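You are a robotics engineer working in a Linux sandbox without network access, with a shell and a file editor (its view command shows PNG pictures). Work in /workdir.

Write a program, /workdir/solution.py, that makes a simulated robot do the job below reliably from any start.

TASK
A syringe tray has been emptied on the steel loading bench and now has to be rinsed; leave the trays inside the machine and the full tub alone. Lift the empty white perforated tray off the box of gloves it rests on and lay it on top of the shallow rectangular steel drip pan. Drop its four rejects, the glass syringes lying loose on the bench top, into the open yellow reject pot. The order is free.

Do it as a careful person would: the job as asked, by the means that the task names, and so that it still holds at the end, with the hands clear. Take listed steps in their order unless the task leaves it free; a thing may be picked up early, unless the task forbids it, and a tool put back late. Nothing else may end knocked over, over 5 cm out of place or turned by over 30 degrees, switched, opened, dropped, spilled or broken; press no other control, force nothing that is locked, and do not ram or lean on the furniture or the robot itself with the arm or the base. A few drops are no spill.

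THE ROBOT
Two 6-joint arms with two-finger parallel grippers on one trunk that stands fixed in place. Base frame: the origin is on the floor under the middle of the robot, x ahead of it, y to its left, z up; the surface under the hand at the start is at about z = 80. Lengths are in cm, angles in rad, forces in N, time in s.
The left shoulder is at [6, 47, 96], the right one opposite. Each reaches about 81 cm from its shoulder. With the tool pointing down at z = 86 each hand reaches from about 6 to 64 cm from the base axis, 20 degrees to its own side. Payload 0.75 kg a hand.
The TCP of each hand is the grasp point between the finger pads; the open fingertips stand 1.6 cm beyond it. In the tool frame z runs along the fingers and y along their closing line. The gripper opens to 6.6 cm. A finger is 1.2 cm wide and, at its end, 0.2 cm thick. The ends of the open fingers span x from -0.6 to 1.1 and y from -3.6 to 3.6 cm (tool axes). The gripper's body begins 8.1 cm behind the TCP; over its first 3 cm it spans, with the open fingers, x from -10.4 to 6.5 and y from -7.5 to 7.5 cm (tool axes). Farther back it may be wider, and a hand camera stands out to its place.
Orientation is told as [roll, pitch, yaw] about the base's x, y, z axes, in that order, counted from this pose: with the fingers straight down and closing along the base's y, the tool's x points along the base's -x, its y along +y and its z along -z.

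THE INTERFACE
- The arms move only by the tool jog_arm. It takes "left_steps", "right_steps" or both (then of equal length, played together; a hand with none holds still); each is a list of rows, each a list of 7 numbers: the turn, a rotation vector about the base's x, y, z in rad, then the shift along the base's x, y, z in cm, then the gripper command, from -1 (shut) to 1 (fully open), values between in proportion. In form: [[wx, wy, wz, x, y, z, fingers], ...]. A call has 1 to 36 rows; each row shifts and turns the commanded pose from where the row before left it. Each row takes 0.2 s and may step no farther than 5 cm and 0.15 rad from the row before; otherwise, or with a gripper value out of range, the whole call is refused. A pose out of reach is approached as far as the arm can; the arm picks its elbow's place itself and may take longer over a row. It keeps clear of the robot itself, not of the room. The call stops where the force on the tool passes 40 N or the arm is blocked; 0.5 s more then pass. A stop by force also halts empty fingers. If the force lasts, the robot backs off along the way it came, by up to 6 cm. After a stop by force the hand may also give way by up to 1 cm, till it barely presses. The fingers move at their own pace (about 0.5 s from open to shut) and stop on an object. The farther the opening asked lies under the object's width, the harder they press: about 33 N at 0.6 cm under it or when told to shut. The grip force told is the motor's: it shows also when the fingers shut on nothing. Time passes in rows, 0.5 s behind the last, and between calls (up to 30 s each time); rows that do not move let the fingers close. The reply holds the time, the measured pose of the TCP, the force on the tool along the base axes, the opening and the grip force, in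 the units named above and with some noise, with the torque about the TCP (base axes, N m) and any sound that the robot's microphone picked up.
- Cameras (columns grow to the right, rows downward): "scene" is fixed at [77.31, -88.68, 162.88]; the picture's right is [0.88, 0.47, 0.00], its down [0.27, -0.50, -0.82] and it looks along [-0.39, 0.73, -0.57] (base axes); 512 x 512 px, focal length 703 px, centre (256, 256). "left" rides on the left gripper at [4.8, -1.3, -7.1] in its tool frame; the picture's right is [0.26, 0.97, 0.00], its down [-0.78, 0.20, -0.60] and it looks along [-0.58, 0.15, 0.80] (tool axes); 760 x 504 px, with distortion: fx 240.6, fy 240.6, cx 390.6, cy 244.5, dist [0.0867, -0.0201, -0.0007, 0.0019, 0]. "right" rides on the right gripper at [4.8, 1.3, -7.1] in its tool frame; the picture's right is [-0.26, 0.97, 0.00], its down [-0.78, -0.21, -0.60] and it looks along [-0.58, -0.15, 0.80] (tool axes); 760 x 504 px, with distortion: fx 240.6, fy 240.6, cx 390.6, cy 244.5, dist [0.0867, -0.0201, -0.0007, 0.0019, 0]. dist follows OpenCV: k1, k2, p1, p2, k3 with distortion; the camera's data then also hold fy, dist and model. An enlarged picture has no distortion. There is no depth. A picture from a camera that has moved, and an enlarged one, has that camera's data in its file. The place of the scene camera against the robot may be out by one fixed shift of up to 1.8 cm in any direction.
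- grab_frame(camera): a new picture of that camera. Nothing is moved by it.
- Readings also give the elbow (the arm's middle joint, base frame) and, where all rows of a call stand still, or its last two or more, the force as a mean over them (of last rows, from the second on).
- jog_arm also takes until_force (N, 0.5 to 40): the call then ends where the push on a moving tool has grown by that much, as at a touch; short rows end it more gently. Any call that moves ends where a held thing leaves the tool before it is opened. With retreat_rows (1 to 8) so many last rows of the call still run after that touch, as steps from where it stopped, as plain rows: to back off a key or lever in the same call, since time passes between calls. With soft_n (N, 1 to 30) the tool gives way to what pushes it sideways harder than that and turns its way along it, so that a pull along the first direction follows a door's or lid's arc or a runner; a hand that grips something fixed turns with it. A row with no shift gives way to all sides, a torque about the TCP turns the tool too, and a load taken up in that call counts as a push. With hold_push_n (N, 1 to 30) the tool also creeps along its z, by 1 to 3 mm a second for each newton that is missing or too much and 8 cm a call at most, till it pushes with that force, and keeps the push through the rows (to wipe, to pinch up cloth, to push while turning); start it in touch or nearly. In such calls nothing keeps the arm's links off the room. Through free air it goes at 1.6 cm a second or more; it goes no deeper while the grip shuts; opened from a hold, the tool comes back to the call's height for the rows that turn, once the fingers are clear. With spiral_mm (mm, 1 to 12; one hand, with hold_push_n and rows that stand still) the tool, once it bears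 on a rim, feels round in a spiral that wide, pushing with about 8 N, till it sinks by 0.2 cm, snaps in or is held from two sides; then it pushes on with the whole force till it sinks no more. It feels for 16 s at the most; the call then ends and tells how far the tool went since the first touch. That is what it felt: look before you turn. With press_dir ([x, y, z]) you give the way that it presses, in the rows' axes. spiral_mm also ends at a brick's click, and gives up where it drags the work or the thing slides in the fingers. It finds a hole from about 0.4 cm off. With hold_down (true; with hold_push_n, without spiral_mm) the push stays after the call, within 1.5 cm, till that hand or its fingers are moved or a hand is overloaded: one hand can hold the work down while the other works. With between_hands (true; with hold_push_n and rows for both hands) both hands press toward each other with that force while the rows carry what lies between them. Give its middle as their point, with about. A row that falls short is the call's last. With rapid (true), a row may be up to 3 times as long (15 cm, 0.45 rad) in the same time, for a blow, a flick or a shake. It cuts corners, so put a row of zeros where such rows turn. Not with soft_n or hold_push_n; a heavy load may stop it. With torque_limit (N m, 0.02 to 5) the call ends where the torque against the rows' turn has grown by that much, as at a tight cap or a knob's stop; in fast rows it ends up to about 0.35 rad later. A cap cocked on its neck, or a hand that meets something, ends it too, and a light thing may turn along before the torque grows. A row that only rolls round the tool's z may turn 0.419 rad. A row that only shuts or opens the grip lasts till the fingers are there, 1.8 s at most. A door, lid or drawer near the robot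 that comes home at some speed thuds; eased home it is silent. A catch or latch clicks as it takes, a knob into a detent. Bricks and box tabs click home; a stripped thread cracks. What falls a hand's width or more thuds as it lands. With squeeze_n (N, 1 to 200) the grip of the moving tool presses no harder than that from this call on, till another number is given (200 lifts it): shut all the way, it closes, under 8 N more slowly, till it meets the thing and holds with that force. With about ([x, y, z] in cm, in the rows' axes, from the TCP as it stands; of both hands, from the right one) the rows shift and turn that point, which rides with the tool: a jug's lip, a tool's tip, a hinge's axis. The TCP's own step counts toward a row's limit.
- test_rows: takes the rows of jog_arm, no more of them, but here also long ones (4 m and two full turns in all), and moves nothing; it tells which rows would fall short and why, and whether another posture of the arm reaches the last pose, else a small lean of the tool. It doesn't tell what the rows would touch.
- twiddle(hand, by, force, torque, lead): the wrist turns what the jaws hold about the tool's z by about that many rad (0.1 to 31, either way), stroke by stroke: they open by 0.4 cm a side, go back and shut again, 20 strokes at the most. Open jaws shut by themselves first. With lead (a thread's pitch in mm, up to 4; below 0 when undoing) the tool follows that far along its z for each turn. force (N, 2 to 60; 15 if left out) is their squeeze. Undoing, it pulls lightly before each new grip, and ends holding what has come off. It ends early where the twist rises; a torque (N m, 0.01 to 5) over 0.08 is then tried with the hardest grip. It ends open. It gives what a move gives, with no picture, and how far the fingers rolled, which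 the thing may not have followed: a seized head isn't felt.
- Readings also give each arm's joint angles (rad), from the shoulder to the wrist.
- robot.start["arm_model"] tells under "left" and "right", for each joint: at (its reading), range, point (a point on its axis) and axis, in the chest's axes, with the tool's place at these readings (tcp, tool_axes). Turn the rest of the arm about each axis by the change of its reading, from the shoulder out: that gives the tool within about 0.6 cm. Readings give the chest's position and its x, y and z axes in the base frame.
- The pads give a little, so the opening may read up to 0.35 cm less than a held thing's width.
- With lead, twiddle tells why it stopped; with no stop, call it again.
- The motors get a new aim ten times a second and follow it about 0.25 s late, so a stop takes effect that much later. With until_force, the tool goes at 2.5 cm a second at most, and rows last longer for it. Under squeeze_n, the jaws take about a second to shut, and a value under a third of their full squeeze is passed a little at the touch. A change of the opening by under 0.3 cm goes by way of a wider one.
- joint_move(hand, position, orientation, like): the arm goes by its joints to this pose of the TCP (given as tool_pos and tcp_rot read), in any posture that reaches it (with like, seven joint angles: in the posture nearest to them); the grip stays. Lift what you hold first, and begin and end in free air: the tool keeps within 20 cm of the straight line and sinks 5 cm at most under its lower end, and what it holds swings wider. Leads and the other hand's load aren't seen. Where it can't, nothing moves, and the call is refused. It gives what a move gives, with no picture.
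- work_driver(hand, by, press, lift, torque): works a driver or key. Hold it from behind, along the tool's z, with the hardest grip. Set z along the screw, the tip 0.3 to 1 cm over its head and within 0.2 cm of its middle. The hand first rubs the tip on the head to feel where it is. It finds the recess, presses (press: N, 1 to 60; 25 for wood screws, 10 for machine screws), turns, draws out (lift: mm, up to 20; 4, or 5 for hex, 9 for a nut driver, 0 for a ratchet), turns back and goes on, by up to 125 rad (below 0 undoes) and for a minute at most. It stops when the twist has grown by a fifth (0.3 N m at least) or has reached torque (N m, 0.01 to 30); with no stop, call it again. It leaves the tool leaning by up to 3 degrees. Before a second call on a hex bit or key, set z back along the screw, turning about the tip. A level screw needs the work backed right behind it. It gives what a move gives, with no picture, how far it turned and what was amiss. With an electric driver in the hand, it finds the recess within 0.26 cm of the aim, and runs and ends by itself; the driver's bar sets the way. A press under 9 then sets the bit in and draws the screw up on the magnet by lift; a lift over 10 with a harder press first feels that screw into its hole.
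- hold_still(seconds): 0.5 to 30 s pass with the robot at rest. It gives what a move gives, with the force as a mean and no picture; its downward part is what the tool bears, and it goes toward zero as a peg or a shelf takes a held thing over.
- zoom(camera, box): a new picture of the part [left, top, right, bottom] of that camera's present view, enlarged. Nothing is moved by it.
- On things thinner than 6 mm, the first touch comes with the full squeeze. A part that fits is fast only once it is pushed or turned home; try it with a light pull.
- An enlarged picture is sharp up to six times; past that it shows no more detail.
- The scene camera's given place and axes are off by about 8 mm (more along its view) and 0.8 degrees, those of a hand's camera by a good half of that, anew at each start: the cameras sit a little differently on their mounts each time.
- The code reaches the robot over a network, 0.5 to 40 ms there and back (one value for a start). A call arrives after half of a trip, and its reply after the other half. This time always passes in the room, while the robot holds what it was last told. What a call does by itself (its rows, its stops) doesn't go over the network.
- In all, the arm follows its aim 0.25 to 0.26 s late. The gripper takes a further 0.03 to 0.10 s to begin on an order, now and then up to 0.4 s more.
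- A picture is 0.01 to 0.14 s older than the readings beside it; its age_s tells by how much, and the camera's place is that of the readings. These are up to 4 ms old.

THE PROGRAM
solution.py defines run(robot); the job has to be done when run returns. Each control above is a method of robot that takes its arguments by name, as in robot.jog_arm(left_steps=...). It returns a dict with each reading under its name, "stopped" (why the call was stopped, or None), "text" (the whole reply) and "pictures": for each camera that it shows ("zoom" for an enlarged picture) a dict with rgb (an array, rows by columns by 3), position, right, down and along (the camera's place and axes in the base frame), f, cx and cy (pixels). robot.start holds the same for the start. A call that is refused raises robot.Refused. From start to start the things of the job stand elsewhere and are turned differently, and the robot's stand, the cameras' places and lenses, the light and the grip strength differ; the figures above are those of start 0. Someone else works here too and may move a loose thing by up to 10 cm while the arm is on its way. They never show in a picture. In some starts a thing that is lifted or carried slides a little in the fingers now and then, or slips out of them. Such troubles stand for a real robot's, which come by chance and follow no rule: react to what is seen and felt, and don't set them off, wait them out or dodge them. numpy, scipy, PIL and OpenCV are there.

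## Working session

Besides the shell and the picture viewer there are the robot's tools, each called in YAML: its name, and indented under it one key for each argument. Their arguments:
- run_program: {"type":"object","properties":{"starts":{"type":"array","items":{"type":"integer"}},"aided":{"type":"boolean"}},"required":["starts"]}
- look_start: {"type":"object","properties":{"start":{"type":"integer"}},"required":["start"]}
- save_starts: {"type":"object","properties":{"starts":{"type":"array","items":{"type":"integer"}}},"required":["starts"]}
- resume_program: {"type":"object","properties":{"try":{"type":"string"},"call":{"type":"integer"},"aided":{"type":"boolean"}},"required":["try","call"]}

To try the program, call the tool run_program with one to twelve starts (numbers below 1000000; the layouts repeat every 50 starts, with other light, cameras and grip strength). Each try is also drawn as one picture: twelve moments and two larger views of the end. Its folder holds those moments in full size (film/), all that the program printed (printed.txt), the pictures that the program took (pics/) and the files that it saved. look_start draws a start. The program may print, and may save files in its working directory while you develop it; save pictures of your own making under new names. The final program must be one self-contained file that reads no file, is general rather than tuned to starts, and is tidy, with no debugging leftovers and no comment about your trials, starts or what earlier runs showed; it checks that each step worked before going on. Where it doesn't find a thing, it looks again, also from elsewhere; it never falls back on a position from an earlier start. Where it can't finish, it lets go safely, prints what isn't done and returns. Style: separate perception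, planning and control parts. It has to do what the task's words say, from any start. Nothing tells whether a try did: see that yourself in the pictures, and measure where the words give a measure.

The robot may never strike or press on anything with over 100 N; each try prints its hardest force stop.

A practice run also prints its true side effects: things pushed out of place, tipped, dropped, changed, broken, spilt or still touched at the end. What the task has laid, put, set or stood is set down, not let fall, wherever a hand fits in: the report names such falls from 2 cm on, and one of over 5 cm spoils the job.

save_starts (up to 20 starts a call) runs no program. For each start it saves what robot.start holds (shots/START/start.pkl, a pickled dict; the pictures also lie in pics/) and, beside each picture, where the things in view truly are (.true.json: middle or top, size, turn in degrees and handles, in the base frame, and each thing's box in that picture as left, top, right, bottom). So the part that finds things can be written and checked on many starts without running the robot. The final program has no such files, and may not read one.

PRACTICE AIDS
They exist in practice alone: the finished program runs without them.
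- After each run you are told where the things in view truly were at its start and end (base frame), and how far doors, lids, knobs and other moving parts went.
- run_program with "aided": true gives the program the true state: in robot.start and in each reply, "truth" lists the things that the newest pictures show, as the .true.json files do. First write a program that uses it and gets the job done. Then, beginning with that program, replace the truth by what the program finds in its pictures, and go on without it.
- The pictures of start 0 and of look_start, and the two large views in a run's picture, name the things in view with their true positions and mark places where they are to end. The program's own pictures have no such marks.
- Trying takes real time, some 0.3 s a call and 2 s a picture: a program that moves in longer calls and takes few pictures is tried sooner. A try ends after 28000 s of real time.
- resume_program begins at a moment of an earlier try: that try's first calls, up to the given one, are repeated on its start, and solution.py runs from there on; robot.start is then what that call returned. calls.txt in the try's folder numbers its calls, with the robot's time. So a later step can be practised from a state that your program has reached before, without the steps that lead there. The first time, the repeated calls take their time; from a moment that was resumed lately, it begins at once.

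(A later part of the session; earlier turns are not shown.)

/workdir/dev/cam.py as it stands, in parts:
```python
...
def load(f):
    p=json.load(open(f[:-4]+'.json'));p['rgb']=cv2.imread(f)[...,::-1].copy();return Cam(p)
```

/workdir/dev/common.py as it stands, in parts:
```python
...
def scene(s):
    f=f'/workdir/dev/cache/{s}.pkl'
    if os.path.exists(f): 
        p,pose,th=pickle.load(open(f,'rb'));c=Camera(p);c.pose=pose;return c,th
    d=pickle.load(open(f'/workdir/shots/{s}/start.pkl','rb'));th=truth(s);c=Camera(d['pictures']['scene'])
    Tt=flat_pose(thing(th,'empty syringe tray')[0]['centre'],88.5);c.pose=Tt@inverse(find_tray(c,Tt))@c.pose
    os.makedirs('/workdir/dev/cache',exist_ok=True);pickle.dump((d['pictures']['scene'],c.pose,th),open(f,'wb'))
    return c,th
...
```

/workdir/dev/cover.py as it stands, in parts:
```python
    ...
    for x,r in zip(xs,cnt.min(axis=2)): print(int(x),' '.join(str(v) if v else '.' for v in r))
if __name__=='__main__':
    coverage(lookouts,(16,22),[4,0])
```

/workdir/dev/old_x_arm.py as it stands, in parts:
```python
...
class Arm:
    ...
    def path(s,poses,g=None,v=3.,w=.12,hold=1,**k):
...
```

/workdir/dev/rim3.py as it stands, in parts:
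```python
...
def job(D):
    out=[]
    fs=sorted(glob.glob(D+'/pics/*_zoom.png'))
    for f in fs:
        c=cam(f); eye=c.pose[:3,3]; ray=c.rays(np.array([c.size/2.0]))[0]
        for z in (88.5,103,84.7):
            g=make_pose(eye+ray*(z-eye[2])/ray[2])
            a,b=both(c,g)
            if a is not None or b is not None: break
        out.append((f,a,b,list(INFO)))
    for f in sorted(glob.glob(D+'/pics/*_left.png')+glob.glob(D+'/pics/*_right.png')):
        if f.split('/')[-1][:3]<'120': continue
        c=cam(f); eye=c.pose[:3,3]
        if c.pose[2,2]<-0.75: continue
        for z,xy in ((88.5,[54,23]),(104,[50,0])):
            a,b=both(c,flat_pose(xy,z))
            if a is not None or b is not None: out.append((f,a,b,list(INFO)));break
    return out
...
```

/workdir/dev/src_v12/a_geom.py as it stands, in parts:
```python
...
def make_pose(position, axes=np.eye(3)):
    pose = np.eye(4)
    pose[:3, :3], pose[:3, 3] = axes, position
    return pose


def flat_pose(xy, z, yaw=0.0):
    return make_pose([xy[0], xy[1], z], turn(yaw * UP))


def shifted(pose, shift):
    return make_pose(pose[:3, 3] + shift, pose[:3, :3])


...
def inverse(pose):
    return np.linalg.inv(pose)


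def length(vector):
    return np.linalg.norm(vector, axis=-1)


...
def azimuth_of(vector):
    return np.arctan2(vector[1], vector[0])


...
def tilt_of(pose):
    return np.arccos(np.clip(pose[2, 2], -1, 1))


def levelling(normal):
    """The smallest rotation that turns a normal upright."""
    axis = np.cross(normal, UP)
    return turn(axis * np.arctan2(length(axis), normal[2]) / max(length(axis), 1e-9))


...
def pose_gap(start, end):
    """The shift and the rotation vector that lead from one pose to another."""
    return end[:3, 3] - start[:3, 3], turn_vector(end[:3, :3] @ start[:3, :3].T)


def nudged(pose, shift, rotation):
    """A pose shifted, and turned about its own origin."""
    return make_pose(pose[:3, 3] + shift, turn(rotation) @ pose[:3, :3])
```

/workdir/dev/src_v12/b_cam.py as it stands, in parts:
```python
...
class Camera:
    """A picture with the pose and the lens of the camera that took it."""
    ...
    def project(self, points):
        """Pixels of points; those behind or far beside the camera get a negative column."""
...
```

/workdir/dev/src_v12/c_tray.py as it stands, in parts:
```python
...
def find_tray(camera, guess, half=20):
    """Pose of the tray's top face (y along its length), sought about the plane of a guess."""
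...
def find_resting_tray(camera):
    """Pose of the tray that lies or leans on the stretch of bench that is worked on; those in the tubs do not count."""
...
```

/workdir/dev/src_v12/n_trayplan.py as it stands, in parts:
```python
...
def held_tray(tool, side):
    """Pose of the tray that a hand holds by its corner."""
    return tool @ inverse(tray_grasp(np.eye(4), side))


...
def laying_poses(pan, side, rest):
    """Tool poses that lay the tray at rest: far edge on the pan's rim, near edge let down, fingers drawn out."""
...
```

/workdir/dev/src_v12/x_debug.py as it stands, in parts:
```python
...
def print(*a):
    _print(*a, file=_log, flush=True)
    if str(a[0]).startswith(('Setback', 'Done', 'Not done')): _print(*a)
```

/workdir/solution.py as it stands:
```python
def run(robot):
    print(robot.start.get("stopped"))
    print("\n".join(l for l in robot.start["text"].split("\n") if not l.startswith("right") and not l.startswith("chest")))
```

View /workdir/dev/m.png

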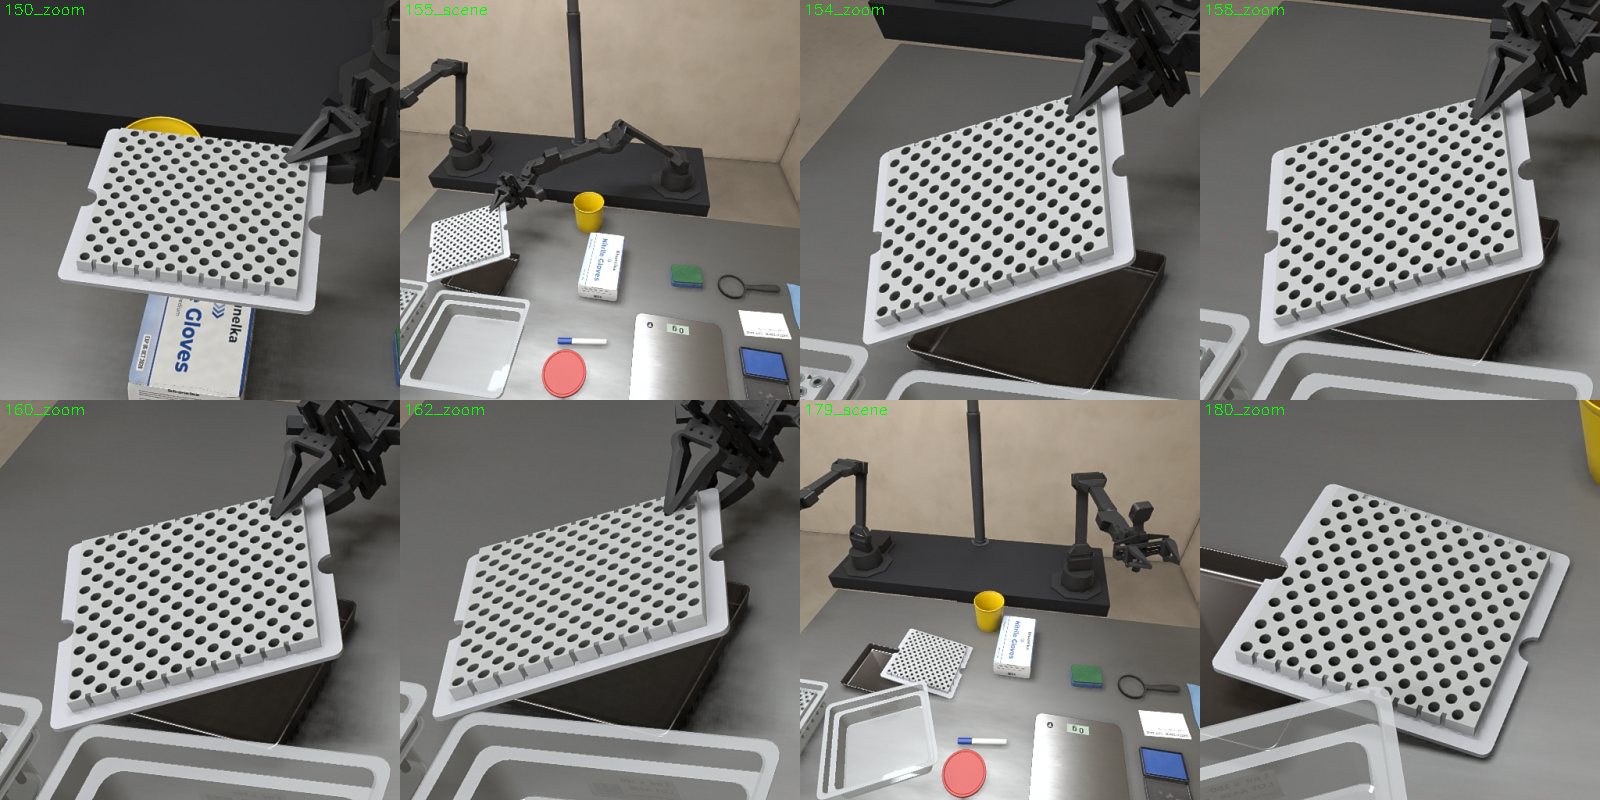

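resume_program:
  try: "034_start46"
  call: 139

```text
start 46: the program ran to its end; ended at 233 s after 0 calls; force stops 0; side effects: tray bench is still touched; picture: runs/035_start46/film.png
truly, at the start (base frame, cm): empty syringe tray middle [52.0, 23.0, 87.5], turned -90.0 degrees; steel drip pan middle [59.3, -16.1, 81.4], turned -96.0 degrees; sound sample syringe middle [25.9, -3.0, 80.5], turned -90.0 degrees; reject pot middle [31.7, 14.6, 85.9], turned -61.0 degrees; sound sample syringe middle [25.9, -8.0, 80.5], turned -90.0 degrees; sound sample syringe middle [25.9, -13.0, 80.5], turned -90.0 degrees; cracked sample syringe middle [25.9, -18.0, 80.5], turned -90.0 degrees; tip cap middle [22.5, -13.0, 80.4], turned -90.0 degrees; tip cap middle [22.5, -8.0, 80.4], turned -90.0 degrees; tip cap middle [22.5, -18.0, 80.4], turned -90.0 degrees; tip cap middle [22.5, -3.0, 80.4], turned -90.0 degrees; magnifying glass middle [51.5, 69.5, 80.9], turned -85.0 degrees; sponge middle [51.0, 50.0, 81.6]; batch card middle [63.0, 72.0, 80.0], turned -86.0 degrees; wiping cloth middle [57.8, 91.8, 80.1]; right bench drawer middle [37.8, -19.8, 67.3], slid to 0.0 (shut 0.0, open 34.0)
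truly, at the end (base frame, cm): empty syringe tray middle [59.2, -16.9, 89.4], turned -63.0 degrees; steel drip pan middle [59.3, -16.1, 81.4], turned -96.0 degrees; reject pot middle [31.7, 14.7, 85.9], turned -61.0 degrees; glass syringe middle [74.3, -28.4, 85.4], turned -90.0 degrees; glass syringe middle [75.5, -29.4, 85.4], turned -90.0 degrees; glass syringe middle [76.6, -28.4, 85.4], turned -90.0 degrees; glass syringe middle [75.5, -31.5, 85.4], turned -90.0 degrees; glass syringe middle [76.6, -30.4, 85.4], turned -90.0 degrees; glass syringe middle [77.8, -29.4, 85.4], turned -90.0 degrees; glass syringe middle [75.5, -33.5, 85.4], turned -90.0 degrees; glass syringe middle [78.9, -28.4, 85.4], turned -90.0 degrees; glass syringe middle [76.6, -32.5, 85.4], turned -90.0 degrees; glass syringe middle [77.8, -31.5, 85.4], turned -90.0 degrees; box of nitrile gloves middle [52.0, 23.0, 83.3], turned 0.0 degrees; glass syringe middle [78.9, -30.4, 85.4], turned -90.0 degrees; glass syringe middle [75.5, -35.5, 85.4], turned -90.0 degrees
truly, parts that move: right bench drawer slides from 0 (shut) to 340 (open) mm: 0 at the start, 0 to 0 on the way, 0 at the end; tare button slides from 0 (shut) to 2 (open) mm: -0 at the start, -0 to -0 on the way, -0 at the end
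None
clock: 232.5
left_tool_pos: [47.62, -12.39, 88.71]
left_tcp_rot: [-1.197, 0.024, 1.284]
left_wrist_force: [-12.2, 19.4, 11.1]
left_ft_torque: [-0.55, -2.17, -0.29]
left_gripper_width: 3.51
left_grasp_force: 32.8
left_joint angles: [1.155, 1.148, 0.0, 0.654, 1.866, -0.829, 0.003]
left_elbow: [17.89, 19.77, 102.9]
left joints allow a turn about the tool's z of: [2.967, -2.967]
```

resume_program:
  try: "034_start46"
  call: 141

```text
start 46: the program ran to its end; ended at 241 s after 0 calls; force stops 0; side effects: tray bench is still touched; picture: runs/036_start46/film.png
truly, at the start (base frame, cm): empty syringe tray middle [52.0, 23.0, 87.5], turned -90.0 degrees; steel drip pan middle [59.3, -16.1, 81.4], turned -96.0 degrees; sound sample syringe middle [25.9, -3.0, 80.5], turned -90.0 degrees; reject pot middle [31.7, 14.6, 85.9], turned -61.0 degrees; sound sample syringe middle [25.9, -8.0, 80.5], turned -90.0 degrees; sound sample syringe middle [25.9, -13.0, 80.5], turned -90.0 degrees; cracked sample syringe middle [25.9, -18.0, 80.5], turned -90.0 degrees; tip cap middle [22.5, -13.0, 80.4], turned -90.0 degrees; tip cap middle [22.5, -8.0, 80.4], turned -90.0 degrees; tip cap middle [22.5, -18.0, 80.4], turned -90.0 degrees; tip cap middle [22.5, -3.0, 80.4], turned -90.0 degrees; magnifying glass middle [51.5, 69.5, 80.9], turned -85.0 degrees; sponge middle [51.0, 50.0, 81.6]; batch card middle [63.0, 72.0, 80.0], turned -86.0 degrees; wiping cloth middle [57.8, 91.8, 80.1]; right bench drawer middle [37.8, -19.8, 67.3], slid to 0.0 (shut 0.0, open 34.0)
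truly, at the end (base frame, cm): empty syringe tray middle [54.8, -9.1, 85.3], turned -99.0 degrees; steel drip pan middle [59.3, -16.1, 81.4], turned -96.0 degrees; reject pot middle [31.7, 14.7, 85.9], turned -61.0 degrees; box of nitrile gloves middle [52.0, 23.0, 83.3], turned 0.0 degrees; empty syringe tub middle [80.9, -3.7, 84.8], turned -62.0 degrees; marker cap middle [77.2, 16.3, 80.8], turned 8.0 degrees; felt marker middle [76.5, 21.6, 80.8], turned 8.0 degrees; glass syringe middle [75.5, -29.4, 85.4], turned -90.0 degrees; glass syringe middle [76.6, -28.4, 85.4], turned -90.0 degrees; glass syringe middle [75.5, -47.6, 85.4], turned -90.0 degrees; reject pot lid middle [85.0, 18.0, 80.5], turned -90.0 degrees; glass syringe middle [75.5, -31.5, 85.4], turned -90.0 degrees; glass syringe middle [76.6, -30.4, 85.4], turned -90.0 degrees; glass syringe middle [77.8, -29.4, 85.4], turned -90.0 degrees; glass syringe middle [78.9, -28.4, 85.4], turned -90.0 degrees; glass syringe middle [75.5, -41.6, 85.4], turned -90.0 degrees
truly, parts that move: right bench drawer slides from 0 (shut) to 340 (open) mm: 0 at the start, 0 to 0 on the way, 0 at the end
None
clock: 240.9
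left_tool_pos: [47.82, 0.18, 88.31]
left_tcp_rot: [-1.096, 0.216, 0.64]
left_wrist_force: [11.4, -13.5, -7.4]
left_ft_torque: [0.04, -0.21, 0.18]
left_gripper_width: 2.58
left_grasp_force: 9.6
left_joint angles: [0.764, 0.634, 0.0, 1.642, -0.843, -0.333, 2.503]
left_elbow: [22.19, 31.47, 116.7]
left joints allow a turn about the tool's z of: [5.585, -0.524]
```

```bash
cd /workdir/dev; cp final_v12.py ../solution.py; cat chk21.py; cat src/c_tray.py
```

```text
import json,sys,glob,numpy as np,cv2
sys.path.insert(0,'/workdir')
sys.dont_write_bytecode=True
from solution import *
np.set_printoptions(precision=2,suppress=True)
D=sys.argv[1]+'/pics/'
def cam(n):
    j=json.load(open(D+n+'.json')); j['rgb']=cv2.imread(D+n+'.png')[...,::-1]; return j
j=cam('001_scene'); print({k:v for k,v in j.items() if k!='rgb'})
t=find_resting_tray(Camera(j)); seen=find_tray(Camera(cam('002_zoom')),t)
print('whole',t[:3,3],t[:3,2]); print('zoom',seen[:3,3],seen[:3,2]*57.3)
level = make_pose(np.r_[seen[:2, 3], BENCH_Z + BOX_HEIGHT + TRAY_HEIGHT], levelling(seen[:3, 2]) @ seen[:3, :3])
fix=level@inverse(seen)
c=Camera(cam('004_scene'));c.pose=fix@c.pose;pan=find_pan(c);print('pan',pan[:3,3],np.degrees(azimuth_of(pan[:3,0])))
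for n in sys.argv[2:]:
    c=Camera(cam(n));c.pose=fix@c.pose
    s=find_tray(c,shifted(pan,2*UP))
    if s is None: s=find_resting_tray(c)
    print(n,None if s is None else (s[:3,3],s[:3,2]*57.3,round(tilt_of(s),3),round(np.degrees(azimuth_of(s[:3,0])))))
def tray_holes():
    """Grid numbers of the tray's holes: every other node of the grid."""
    nodes = np.indices(HOLE_GRID).reshape(2, -1).T
    return nodes[nodes.sum(axis=1) % 2 == 1]


def hole_places(numbers):
    return np.c_[(numbers - (HOLE_GRID - 1) / 2) * HOLE_PITCH, np.zeros(len(numbers))]


def hole_contrast(view):
    """How much darker each place of a plan view is than the ring around it."""
    core, ring = view.blur(view.grey, 0.25), view.blur(view.grey, 0.6)
    return np.where(view.seen, (ring - core) / (ring + 30), 0).astype(np.float32)


def grow_lattice(spots, seed, tree):
    """Numbers the spots that continue the staggered grid around a seed; None if there is none."""
    distance, near = tree.query(spots[seed], 5)
    if distance[1] < 1.0 or distance[4] > 2.1:
        return None
    arms = spots[near[1:]] - spots[seed]
    order = np.argsort(np.arctan2(arms[:, 1], arms[:, 0]))
    if length(arms[order[:2]] + arms[order[2:]]).max() > 0.2:
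        return None
    members = np.r_[seed, near[1:][order]]
    numbers = np.array([[0, 0], [1, 1], [-1, 1], [-1, -1], [1, -1]], float)
    for _ in range(12):
        if len(members) < 15:
            affine = np.linalg.lstsq(np.c_[spots[members], np.ones(len(members))], numbers, rcond=None)[0]
            mapping = np.vstack([affine.T, [0, 0, 1]])
        else:
            mapping = cv2.findHomography(spots[members], numbers)[0]
        if mapping is None:
            return None
        mapped = cv2.perspectiveTransform(spots[None], mapping)[0]
        diagonal = np.array([[1, 1], [1, -1]])
        nodes = np.round(mapped @ diagonal / 2) @ diagonal
        good = (length(mapped - nodes) < 0.22) & (cKDTree(numbers).query(nodes)[0] < 3.2)
        if good.sum() < 5:
            return None
        members, numbers = np.nonzero(good)[0], nodes[good]
    return members, numbers


def fit_grid_pose(camera, model, seen, plane):
    """Pose of flat model points, given where their sight lines cross a nearby plane."""
    local = transform(inverse(plane), seen)[:, :2]
    a, b = model[:, :2] - model[:, :2].mean(axis=0), local - local.mean(axis=0)
    yaw = np.arctan2((a[:, 0] * b[:, 1] - a[:, 1] * b[:, 0]).sum(), (a * b).sum())
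    start = plane @ flat_pose(local.mean(axis=0) - (turn(yaw * UP) @ model.mean(axis=0))[:2], 0, yaw)
    eye, to_plane = transform(inverse(plane), camera.pose[:3, 3]), inverse(plane) @ start

    def misfit(step):
        rays = transform(to_plane @ make_pose(step[:3], turn(step[3:])), model) - eye
        return (eye[:2] - rays[:, :2] * eye[2] / rays[:, 2:] - local).ravel()

    fit = least_squares(misfit, np.zeros(6), loss="cauchy", f_scale=0.03, x_scale=[1, 1, 1, 0.1, 0.1, 0.1])
    return start @ make_pose(fit.x[:3], turn(fit.x[3:])), np.median(length(fit.fun.reshape(-1, 2)))


def grid_offset(view):
    """The shift by whole holes that lays the tray's grid best over a plan view of a patch of it, and its score."""
    nodes = np.indices(2 * HOLE_GRID).reshape(2, -1).T - HOLE_GRID // 2
    grey, seen = [view.read(image, hole_places(nodes)[:, :2]).reshape(2 * HOLE_GRID)
                  for image in (view.blur(view.grey, 0.25), view.seen.astype(np.float32))]
    around = np.sort([np.roll(grey, step, axis) for step in (1, -1) for axis in (0, 1)], axis=0)
    # A hole that does not show counts for less where it is dark, as a hand may be in front.
    missing = np.where(around[2] > 0.45 * np.percentile(grey[seen > 0], 90), 0.03, 0.02)
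    evidence = seen * (np.clip((around[1] - grey) / (around[1] + 30), -0.03, 0.15) - missing)
    score, *shift = max((evidence[tuple((tray_holes() + HOLE_GRID // 2 + [i, j]).T)].sum(), i, j)
                        for i in range(-7, 8) for j in range(-9, 10) if (i + j) % 2 == 0)
    return shift * HOLE_PITCH, score


def fit_hole_rims(camera, tray, holes):
    """The tray's pose refined by the far rims of some holes, which show even where light glares through them."""
    view = PlanView(camera, tray, TRAY_HALF, 10)
    away = (holes - transform(inverse(tray), camera.pose[:3, 3])).T
    angles = azimuth_of(away)[:, None, None] + np.linspace(-1.3, 1.3, 11)
    arcs = np.stack([np.cos(angles), np.sin(angles)], -1)
    shifts = np.array(list(itertools.product(np.linspace(-0.4, 0.4, 13), repeat=2)))
    centres = holes[:, None, :2] + shifts
    inner, outer = [view.read(view.grey, centres[:, :, None] + (HOLE_RADIUS + side) * arcs) for side in (-0.12, 0.12)]
    edge = ((outer - inner) / (outer + 30)).mean(axis=-1)
    weights = np.maximum(edge - 0.8 * edge.max(axis=1, keepdims=True), 1e-9)
    found = holes[:, :2] + weights @ shifts / weights.sum(axis=1, keepdims=True)
    return fit_grid_pose(camera, holes, view.world(found), tray)


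def locate_grid(camera, view, spots, numbers):
    """Pose of the tray's top face from a numbered patch of its holes; None if the rest does not bear it out."""
    fits = []
    for nodes in (numbers, numbers @ np.array([[0, 1], [-1, 0]])):
        nodes = nodes - nodes[np.argmin(length(nodes - nodes.mean(axis=0)))] + [7, 10]
        pose, misfit = fit_grid_pose(camera, hole_places(nodes), view.world(spots), view.plane)
        fits.append((tilt_of(inverse(view.plane) @ pose) + 3 * misfit, pose))
    view = PlanView(camera, min(fits, key=lambda fit: fit[0])[1], 24, 8)
    shift, score = grid_offset(view)
    holes, spots = hole_places(tray_holes()), view.local(peaks(hole_contrast(view), 4, 0.07))
    distance, nearest = cKDTree(holes[:, :2] + shift).query(spots)
    good = distance < 0.25
    if good.sum() < 30 or score < 5:
        return None
    holes = holes[nearest[good]]
    rough, _ = fit_grid_pose(camera, holes, view.world(spots[good]), view.plane @ flat_pose(shift, 0))
    pose, misfit = fit_hole_rims(camera, rough, holes)
    return pose if misfit < 0.08 else None


def find_tray(camera, guess, half=20):
    """Pose of the tray's top face (y along its length), sought about the plane of a guess."""
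    if transform(inverse(guess), camera.pose[:3, 3])[2] < 1.5:
        return None
    view = PlanView(camera, guess, half, 8)
    spots = view.local(peaks(hole_contrast(view), 4, 0.07))
    if len(spots) < 30:
        return None
    tree, tried = cKDTree(spots), np.zeros(len(spots), bool)
    for seed in np.argsort(length(spots)):
        lattice = None if tried[seed] else grow_lattice(spots, seed, tree)
        if lattice is None or len(lattice[0]) < 25:
            continue
        tried[lattice[0]] = True
        pose = locate_grid(camera, view, spots[lattice[0]], lattice[1])
        if pose is not None:
            return pose @ flat_pose([0, 0], 0, np.pi * (pose[:3, 0] @ guess[:3, 0] < 0))
    return None


def find_resting_tray(camera):
    """Pose of the tray that lies or leans on the stretch of bench that is worked on; those in the tubs do not count."""
    middle = np.r_[WORK_CENTRE, BENCH_Z + BOX_HEIGHT]
    for lean in ([0, 0, 0], [0.35, 0, 0], [-0.35, 0, 0], [0, 0.35, 0], [0, -0.35, 0]):
        tray = find_tray(camera, make_pose(middle + TRAY_HEIGHT * UP, turn(lean)), WORK_HALF)
        if tray is not None and np.all(np.abs(tray[:3, 3] - middle) < np.r_[WORK_HALF - [8, 0], 9]):
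            return tray
    return None


def find_fingertip(camera, tray, expected):
    """How far the dark fingertip on the tray's top face lies from that of an expected tool pose; None if unseen."""
    grasp = inverse(tray) @ expected
    along, tip = heading(azimuth_of(grasp[:3, 2]))[:2], transform(grasp, [0.25, 0, FINGER_TIP])[:2]
    view = PlanView(camera, tray @ flat_pose(tip, 0), 3.0, 10)
    places = transform(inverse(tray), view.points)[..., :2]
    face = ((cKDTree(hole_places(tray_holes())[:, :2]).query(places)[0] > 0.62)
            & np.all(np.abs(places) < TRAY_HALF - TRAY_FLANGE - 0.5, axis=-1))
    white = np.percentile(PlanView(camera, tray, 8, 5).grey, 75)
    dark = places[face & (view.grey < 0.6 * white)] - tip
    if len(dark) < 15:
        return None
    depth = np.percentile(dark @ along, 99)
    if depth > 2 or len(dark) > 0.27 * face.sum():
        # The hand hides its own fingertip, so all that is known is that the tip lies no farther in.
        return tray[:3, :2] @ (min(depth, 0) * along)
    end = dark[dark @ along > depth - 0.8].mean(axis=0)
    return tray[:3, :2] @ (end + (depth - end @ along) * along)
```

```bash
cd /workdir/dev; cat > chk46.py <<'E'
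import json,sys,glob,numpy as np,cv2
sys.path.insert(0,'/workdir')
sys.dont_write_bytecode=True
from solution import *
import solution as S
np.set_printoptions(precision=2,suppress=True)
D='/workdir/runs/034_start46/pics/'
def cam(n):
    j=json.load(open(D+n+'.json')); j['rgb']=cv2.imread(D+n+'.png')[...,::-1]; return j
j=cam('001_scene'); print({k:v for k,v in j.items() if k!='rgb'})
t=find_resting_tray(Camera(j)); seen=find_tray(Camera(cam('002_zoom')),t)
level = make_pose(np.r_[seen[:2, 3], BENCH_Z + BOX_HEIGHT + TRAY_HEIGHT], levelling(seen[:3, 2]) @ seen[:3, :3])
fix=level@inverse(seen)
def show(n,s): print(n,None if s is None else (s[:3,3],s[:3,2]*57.3,round(tilt_of(s),3),round(np.degrees(azimuth_of(s[:3,0])))))
g=flat_pose([59,-16],99,np.radians(27))
for n,dz in (('154_zoom',0),('158_zoom',-6),('160_zoom',-2.5),('162_zoom',-1.3)):
    c=Camera(cam(n));c.pose=fix@c.pose
    s=find_tray(c,shifted(g,dz*UP)); show(n,s)
    if n!='162_zoom': g=s
rng=np.random.default_rng(0)
for k in range(12):
    gg=nudged(shifted(g,-1.3*UP),rng.normal(0,.4,3),rng.normal(0,.03,3))
    show('162 rnd',find_tray(c,gg))
E
python3 chk46.py
```

```text
{'position': [114.28, 32.57, 169.38], 'right': [-0.1637, 0.9865, 0.0], 'down': [0.649, 0.1077, -0.7531], 'along': [-0.743, -0.1233, -0.6579], 'f': 402.8, 'cx': 256.0, 'cy': 256.0, 'age_s': 0.04}
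154_zoom (array([ 58.21, -16.84,  97.88]), array([10.22, -6.45, 56.01]), np.float64(0.212), 25)
158_zoom (array([ 58.5 , -16.55,  93.15]), array([ 5.57, -2.41, 56.98]), np.float64(0.106), 26)
160_zoom (array([ 58.45, -16.59,  91.76]), array([ 0.25, -1.8 , 57.27]), np.float64(0.032), 27)
162_zoom (array([ 58.44, -16.92,  90.41]), array([-7.31, -9.17, 56.09]), np.float64(0.206), 26)
162 rnd (array([ 58.44, -16.92,  90.41]), array([-7.31, -9.17, 56.09]), np.float64(0.206), 26)
162 rnd (array([ 58.44, -16.92,  90.41]), array([-7.3 , -9.17, 56.09]), np.float64(0.206), 26)
162 rnd (array([ 58.44, -16.92,  90.41]), array([-7.3 , -9.17, 56.09]), np.float64(0.206), 26)
162 rnd (array([ 58.44, -16.92,  90.41]), array([-7.31, -9.17, 56.09]), np.float64(0.206), 26)
162 rnd (array([ 58.44, -16.92,  90.41]), array([-7.3 , -9.17, 56.09]), np.float64(0.206), 26)
162 rnd (array([ 58.44, -16.92,  90.41]), array([-7.31, -9.17, 56.09]), np.float64(0.206), 26)
162 rnd (array([ 58.44, -16.92,  90.41]), array([-7.3 , -9.17, 56.09]), np.float64(0.206), 26)
162 rnd (array([ 58.44, -16.92,  90.41]), array([-7.3 , -9.17, 56.09]), np.float64(0.206), 26)
162 rnd (array([ 58.44, -16.92,  90.41]), array([-7.31, -9.17, 56.09]), np.float64(0.206), 26)
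162 rnd (array([ 58.44, -16.92,  90.41]), array([-7.31, -9.17, 56.09]), np.float64(0.206), 26)
162 rnd (array([ 58.44, -16.92,  90.41]), array([-7.3 , -9.17, 56.09]), np.float64(0.206), 26)
162 rnd (array([ 58.44, -16.92,  90.41]), array([-7.31, -9.17, 56.09]), np.float64(0.206), 26)
```

save_starts:
  starts: [40,41,42,43,44,45,46,47,48,49]

```text
shots/40: start.pkl, pics/000_scene.true.json, pics/000_right.true.json, pics/000_left.true.json
shots/41: start.pkl, pics/000_scene.true.json, pics/000_right.true.json, pics/000_left.true.json
shots/42: start.pkl, pics/000_scene.true.json, pics/000_right.true.json, pics/000_left.true.json
shots/43: start.pkl, pics/000_scene.true.json, pics/000_right.true.json, pics/000_left.true.json
shots/44: start.pkl, pics/000_scene.true.json, pics/000_right.true.json, pics/000_left.true.json
shots/45: start.pkl, pics/000_scene.true.json, pics/000_right.true.json, pics/000_left.true.json
shots/46: start.pkl, pics/000_scene.true.json, pics/000_right.true.json, pics/000_left.true.json
shots/47: start.pkl, pics/000_scene.true.json, pics/000_right.true.json, pics/000_left.true.json
shots/48: start.pkl, pics/000_scene.true.json, pics/000_right.true.json, pics/000_left.true.json
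shots/49: start.pkl, pics/000_scene.true.json, pics/000_right.true.json, pics/000_left.true.json
```

```bash
cd /workdir; ls shots | tr '\n' ' '; python3 - <<'E'
import json,glob
seen={}
for s in range(50):
    names={}
    for f in glob.glob(f'shots/{s}/pics/*.true.json'):
        d=json.load(open(f))
        L=d if isinstance(d,list) else d.get('things',d)
        for t in L:
            names[t['name']]=t
    if s==46 or s==0: 
        for n,t in names.items(): print(s,n,{k:v for k,v in t.items() if k not in('name','box')})
E
```

```text
0 1 10 11 12 13 14 15 16 17 18 19 2 20 21 22 23 24 25 26 27 28 29 3 30 31 32 33 34 35 36 37 38 39 4 40 41 42 43 44 45 46 47 48 49 5 6 7 8 9 0 empty syringe tray {'centre': [52.0, 23.0, 87.5], 'size': [24.0, 21.2, 1.9], 'yaw': -90.0, 'tilt': 0, 'foot_top_z': [86.6, 88.5]}
0 steel drip pan {'centre': [44.8, -12.3, 81.4], 'size': [20.0, 17.0, 2.8], 'yaw': -110.0, 'tilt': 0, 'foot_top_z': [80.0, 82.8]}
0 sound sample syringe {'centre': [25.9, -13.0, 80.5], 'size': [1.2, 1.1, 6.6], 'yaw': -90.0, 'tilt': 92, 'foot_top_z': [79.8, 81.1]}
0 reject pot {'centre': [33.5, 15.3, 85.9], 'size': [10.8, 10.8, 11.7], 'yaw': -10.0, 'tilt': 0, 'foot_top_z': [80.0, 91.7]}
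0 cracked sample syringe {'centre': [25.9, -18.0, 80.5], 'size': [1.2, 1.1, 6.6], 'yaw': -90.0, 'tilt': 92, 'foot_top_z': [79.8, 81.1]}
0 tip cap {'centre': [22.5, -3.0, 80.4], 'size': [0.7, 0.7, 1.7], 'yaw': -90.0, 'tilt': 91, 'foot_top_z': [80.0, 80.8]}
0 box of nitrile gloves {'centre': [52.0, 23.0, 83.3], 'size': [21.5, 12.2, 6.6], 'yaw': 0.0, 'tilt': 0, 'foot_top_z': [80.0, 86.6]}
46 empty syringe tray {'centre': [52.0, 23.0, 87.5], 'size': [24.0, 21.2, 1.9], 'yaw': -90.0, 'tilt': 0, 'foot_top_z': [86.6, 88.5]}
46 steel drip pan {'centre': [59.3, -16.1, 81.4], 'size': [20.0, 17.0, 2.8], 'yaw': -96.0, 'tilt': 0, 'foot_top_z': [80.0, 82.8]}
46 sound sample syringe {'centre': [25.9, -13.0, 80.5], 'size': [1.2, 1.1, 6.6], 'yaw': -90.0, 'tilt': 92, 'foot_top_z': [79.8, 81.1]}
46 reject pot {'centre': [31.7, 14.6, 85.9], 'size': [10.8, 10.8, 11.7], 'yaw': -61.0, 'tilt': 0, 'foot_top_z': [80.0, 91.7]}
46 cracked sample syringe {'centre': [25.9, -18.0, 80.5], 'size': [1.2, 1.1, 6.6], 'yaw': -90.0, 'tilt': 92, 'foot_top_z': [79.8, 81.1]}
46 tip cap {'centre': [22.5, -3.0, 80.4], 'size': [0.7, 0.7, 1.7], 'yaw': -90.0, 'tilt': 91, 'foot_top_z': [80.0, 80.8]}
46 magnifying glass {'centre': [51.5, 69.5, 80.9], 'size': [19.0, 8.3, 1.8], 'yaw': -85.0, 'tilt': 0, 'foot_top_z': [80.0, 81.8], 'handles': [[51.1, 74.2, 80.9]]}
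46 sponge {'centre': [51.0, 50.0, 81.6], 'corners': [[54.3, 45.7, 80.3], [53.7, 54.7, 80.3], [47.7, 54.3, 80.3], [48.3, 45.3, 81.7]], 'top_z': 83.2}
46 batch card {'centre': [63.0, 72.0, 80.0], 'size': [12.7, 7.6, 0.0], 'yaw': -86.0, 'tilt': 0, 'foot_top_z': [80.0, 80.0]}
46 wiping cloth {'centre': [57.8, 91.8, 80.1], 'corners': [[67.4, 82.1, 80.1], [67.3, 101.8, 80.2], [47.5, 101.8, 80.3], [47.6, 82.1, 80.1]], 'top_z': 80.3}
46 right bench drawer {'centre': [37.8, -19.8, 67.3], 'handles': [[20.8, -19.8, 69.0]], 'moves': 'slides', 'axis': [-1.0, 0.0, 0.0], 'now': 0.0, 'shut_open': [0.0, 34.0]}
```

```bash
cd /workdir/dev; sed -n '/^class PlanView/,/^def /p' src/b_cam.py; cat > tubs.py <<'E'
import pickle,sys,json,glob,numpy as np,cv2
sys.path.insert(0,'/workdir'); sys.dont_write_bytecode=True
from solution import *
def truth(s):
    names={}
    for f in glob.glob(f'/workdir/shots/{s}/pics/*.true.json'):
        d=json.load(open(f)); L=d if isinstance(d,list) else d.get('things',d)
        for t in L: names[t['name']]=t
    return names
def scene(s):
    st=pickle.load(open(f'/workdir/shots/{s}/start.pkl','rb'))
    c=Camera(st['pictures']['scene']); t=find_resting_tray(c)
    if t is not None:
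        T=truth(s)['empty syringe tray']['centre']
        level = make_pose(np.r_[T[:2], 88.5], levelling(t[:3, 2]) @ t[:3, :3])
        c.pose=level@inverse(t)@c.pose
    return st,c
if __name__=='__main__':
    ims=[]
    for s in map(int,sys.argv[1:]):
        st,c=scene(s); T=truth(s)['empty syringe tray']['centre']
        sc=5
        X,Y=np.meshgrid(np.arange(40,105,1/sc)+T[0]-52,np.arange(-60,20,1/sc)+T[1]-23)
        P=np.stack([X,Y,np.full_like(X,89.6)],-1)
        uv=c.project(P.reshape(-1,3)).reshape(*X.shape,2).astype(np.float32)
        im=cv2.remap(np.ascontiguousarray(st['pictures']['scene']['rgb'][...,::-1]),uv[...,0],uv[...,1],cv2.INTER_CUBIC)
        for x in range(40,105,10): cv2.line(im,((x-40)*sc,0),((x-40)*sc,im.shape[0]),(0,0,255) if x==70 else (0,160,0),1)
        for y in range(-60,20,10): cv2.line(im,(0,(y+60)*sc),(im.shape[1],(y+60)*sc),(0,0,255) if y==0 else (0,160,0),1)
        cv2.putText(im,str(s),(3,15),0,.6,(0,255,255),2); ims.append(im)
    while len(ims)%5: ims.append(0*ims[0])
    cv2.imwrite('m.png',np.vstack([np.hstack(ims[i:i+5]) for i in range(0,len(ims),5)]))
E
python3 tubs.py 46 40 41 42 43 44 45 47 48 49
```

```text
class PlanView:
    """A picture redrawn on the x-y plane of a pose, at `scale` pixels a cm."""

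    def __init__(self, camera, plane, half, scale):
        self.plane, self.scale = plane, scale
        self.half = np.broadcast_to(np.asarray(half, float), 2)
        x, y = np.meshgrid(*[np.arange(-h, h, 1 / scale) for h in self.half])
        self.points = transform(plane, np.stack([x, y, np.zeros_like(x)], -1))
        self.rgb = camera.sample(self.points)
        self.seen = camera.sees(self.points)
        self.grey = self.rgb.mean(axis=2)

    def blur(self, image, sigma):
        return cv2.GaussianBlur(image, (0, 0), sigma * self.scale)

    def local(self, pixels):
        return np.asarray(pixels, float) / self.scale - self.half

    def world(self, local):
        local = np.atleast_2d(local)
        return transform(self.plane, np.c_[local, np.zeros(len(local))])

    def read(self, image, local):
        """Values of an image of the view's size at a list, or a 2-D array, of local points."""
        pixels = ((np.asarray(local) + self.half) * self.scale).astype(np.float32)
        values = cv2.remap(image, pixels.reshape(-1, pixels.shape[-2], 2), None, cv2.INTER_LINEAR)
        return values.reshape(pixels.shape[:-1])


def climb(score, start, steps):
```

View /workdir/dev/m.png

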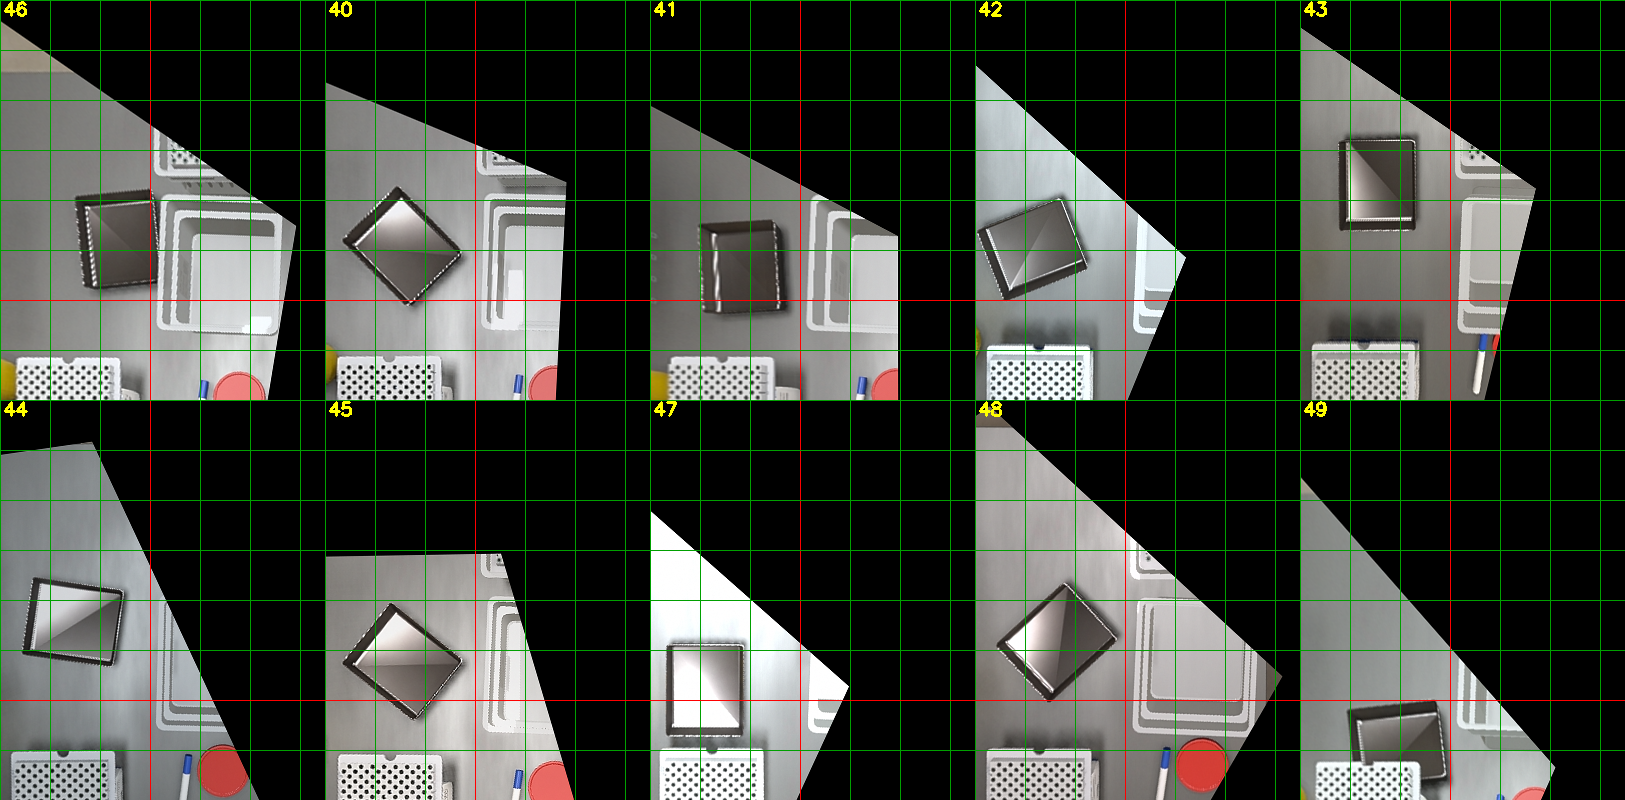

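```bash
cd /workdir/dev; cat >> chk46.py <<'E'
print('--- with the commanded pose as the guess')
pan=flat_pose([58.7,-16.3],82.8,np.radians(-6))
rest=flat_pose([58.7,-16.3],84.7,np.radians(28))
touch,release,clear=laying_poses(pan,'left',rest)
for k in range(8):
    gg=nudged(held_tray(shifted(touch,0.2*UP),'left'),rng.normal(0,.3,3),rng.normal(0,.02,3)); 
    if k==0: show('guess',gg)
    show('162',find_tray(c,gg))
E
python3 chk46.py | sed -n '/---/,$p'
cat > laytilt.py <<'E'
import json,sys,glob,os,re,numpy as np,cv2
sys.path.insert(0,'/workdir'); sys.dont_write_bytecode=True
from solution import *
from multiprocessing import Pool
np.set_printoptions(precision=1,suppress=True)
def one(R):
    D=R+'/pics/'
    def cam(n):
        j=json.load(open(D+n+'.json')); j['rgb']=cv2.imread(D+n+'.png')[...,::-1]; return j
    try:
        t=find_resting_tray(Camera(cam('001_scene'))); seen=find_tray(Camera(cam('002_zoom')),t)
        level = make_pose(np.r_[seen[:2, 3], 88.5], levelling(seen[:3, 2]) @ seen[:3, :3]); fix=level@inverse(seen)
        Z=sorted(os.path.basename(f)[:-4] for f in glob.glob(D+'*_zoom.png'))
        c=Camera(cam(Z[-1]));c.pose=fix@c.pose
        end=find_tray(c,flat_pose([52,-5],84.7),35)
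        out=[]
        for n,h in zip(Z[-6:-2],(11,4,1.5,.2)):
            c=Camera(cam(n));c.pose=fix@c.pose
            s=find_tray(c,shifted(end,(h+2)*UP))
            out.append(s)
        ang=[np.degrees(length(pose_gap(a,b)[1])) if a is not None and b is not None else np.nan for a,b in zip(out[:-1],out[1:])]
        return R[-14:],np.array([np.degrees(tilt_of(s)) if s is not None else np.nan for s in out]),np.array(ang)
    except Exception as e: return R,repr(e),None
with Pool(8) as p:
    for r in p.map(one,sorted(sum([glob.glob(f'/workdir/runs/{k}_*') for k in sys.argv[1:]],[]))): print(*r)
E
python3 laytilt.py 028 033 034
```

```text
--- with the commanded pose as the guess
guess (array([ 59.51, -16.68,  87.28]), array([ 9.55, -2.16, 56.46]), np.float64(0.172), 29)
162 (array([ 58.44, -16.92,  90.41]), array([-7.3 , -9.17, 56.09]), np.float64(0.206), 26)
162 (array([ 53.44, -23.93,  82.92]), array([ 4.98, -9.39, 56.31]), np.float64(0.187), 111)
162 (array([ 53.44, -23.93,  82.93]), array([ 4.99, -9.39, 56.31]), np.float64(0.187), 111)
162 (array([ 58.44, -16.92,  90.41]), array([-7.3 , -9.17, 56.09]), np.float64(0.206), 26)
162 (array([ 58.44, -16.92,  90.41]), array([-7.3 , -9.17, 56.09]), np.float64(0.206), 26)
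162 (array([ 58.44, -16.92,  90.41]), array([-7.31, -9.17, 56.09]), np.float64(0.206), 26)
162 (array([ 53.44, -23.94,  82.92]), array([ 4.98, -9.39, 56.31]), np.float64(0.187), 111)
162 (array([ 53.49, -23.89,  82.99]), array([ 4.96, -9.44, 56.3 ]), np.float64(0.187), 111)
/028_start3009 [ 7.3 10.3 11.5 11.2] [3.9 1.7 0.5]
/028_start3010 [12.3 10.1 11.  11.3] [2.9 1.3 0.6]
/028_start3011 [12.   9.6 11.2 10.9] [4.3 2.5 1.8]
/028_start3012 [12.8 11.9 11.1 10.6] [12.2  1.6  0.7]
/028_start3013 [11.7  9.8 10.8 10.8] [2.5 1.4 0.8]
/028_start3014 [13.1 10.  11.2 11.1] [3.2 1.4 0.4]
/028_start3015 [12.6  9.6 11.4 11.4] [3.1 2.  0.3]
/028_start3016 [10.3 11.3 11.1 11.1] [1.4 1.  0.4]
/028_start3017 [ 9.8 10.6 11.2 11.3] [2.3 0.9 0.2]
/028_start3018 [10.9 10.9 11.2 10.9] [1.3 0.6 0.3]
/028_start3035 [13.2 11.  10.9 11. ] [5.3 0.5 0.6]
ns/028_start38 [11.9  9.8 11.8 11.2] [2.3 2.1 0.8]
/033_start3021 [11.1 10.7 11.3 10.9] [1.8 0.9 0.6]
/033_start3022 [10.4 10.7 11.5 11.2] [2.  2.2 0.5]
/033_start3023 [ 9.4 10.9 11.9 11.2] [2.4 2.8 1.2]
/033_start3024 [10.7  9.8 11.3 11.2] [2.  2.5 0.1]
/033_start3025 [11.5 11.4 10.8 10.8] [2.  0.8 0.8]
/033_start3026 [11.8  9.9 11.5 11.2] [2.2 1.7 0.4]
/033_start3027 [10.6 11.3 11.5 10.9] [1.8 0.3 0.8]
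/033_start3028 [11.  10.5 10.9 11. ] [1.1 0.5 0.8]
/033_start3029 [ 8.5 11.2 11.3 11.1] [3.9 0.7 0.4]
/033_start3030 [12.6  9.6 11.3 11.2] [3.1 1.9 0.6]
/033_start3031 [11.2  9.7 11.1 10.8] [6.9 1.6 0.4]
/033_start3032 [12.3 10.  11.  11.2] [3.4 2.  0.6]
ns/034_start40 [11.3 10.1 11.7 11. ] [3.1 2.4 0.8]
ns/034_start41 [10.1 10.8 11.2 11.1] [1.  0.5 1. ]
ns/034_start42 [12.3  9.4 11.4 11.1] [2.9 2.  0.5]
ns/034_start43 [11.  10.8 10.7 10.9] [2.  0.4 0.2]
ns/034_start44 [ 4.8 10.7 11.5 11.1] [6.2 1.3 0.4]
ns/034_start45 [12.2  9.9 11.3 11. ] [3.4 2.3 0.7]
ns/034_start46 [ 2.1 10.9 11.9 11.1] [11.9  1.   0.8]
ns/034_start47 [ 9.9 10.8 10.7 11.1] [1.1 0.3 0.5]
ns/034_start48 [10.3  9.8 12.3 11.3] [1.6 2.8 1.5]
ns/034_start49 [11.8 10.4 11.  11.2] [1.9 0.7 0.6]
```

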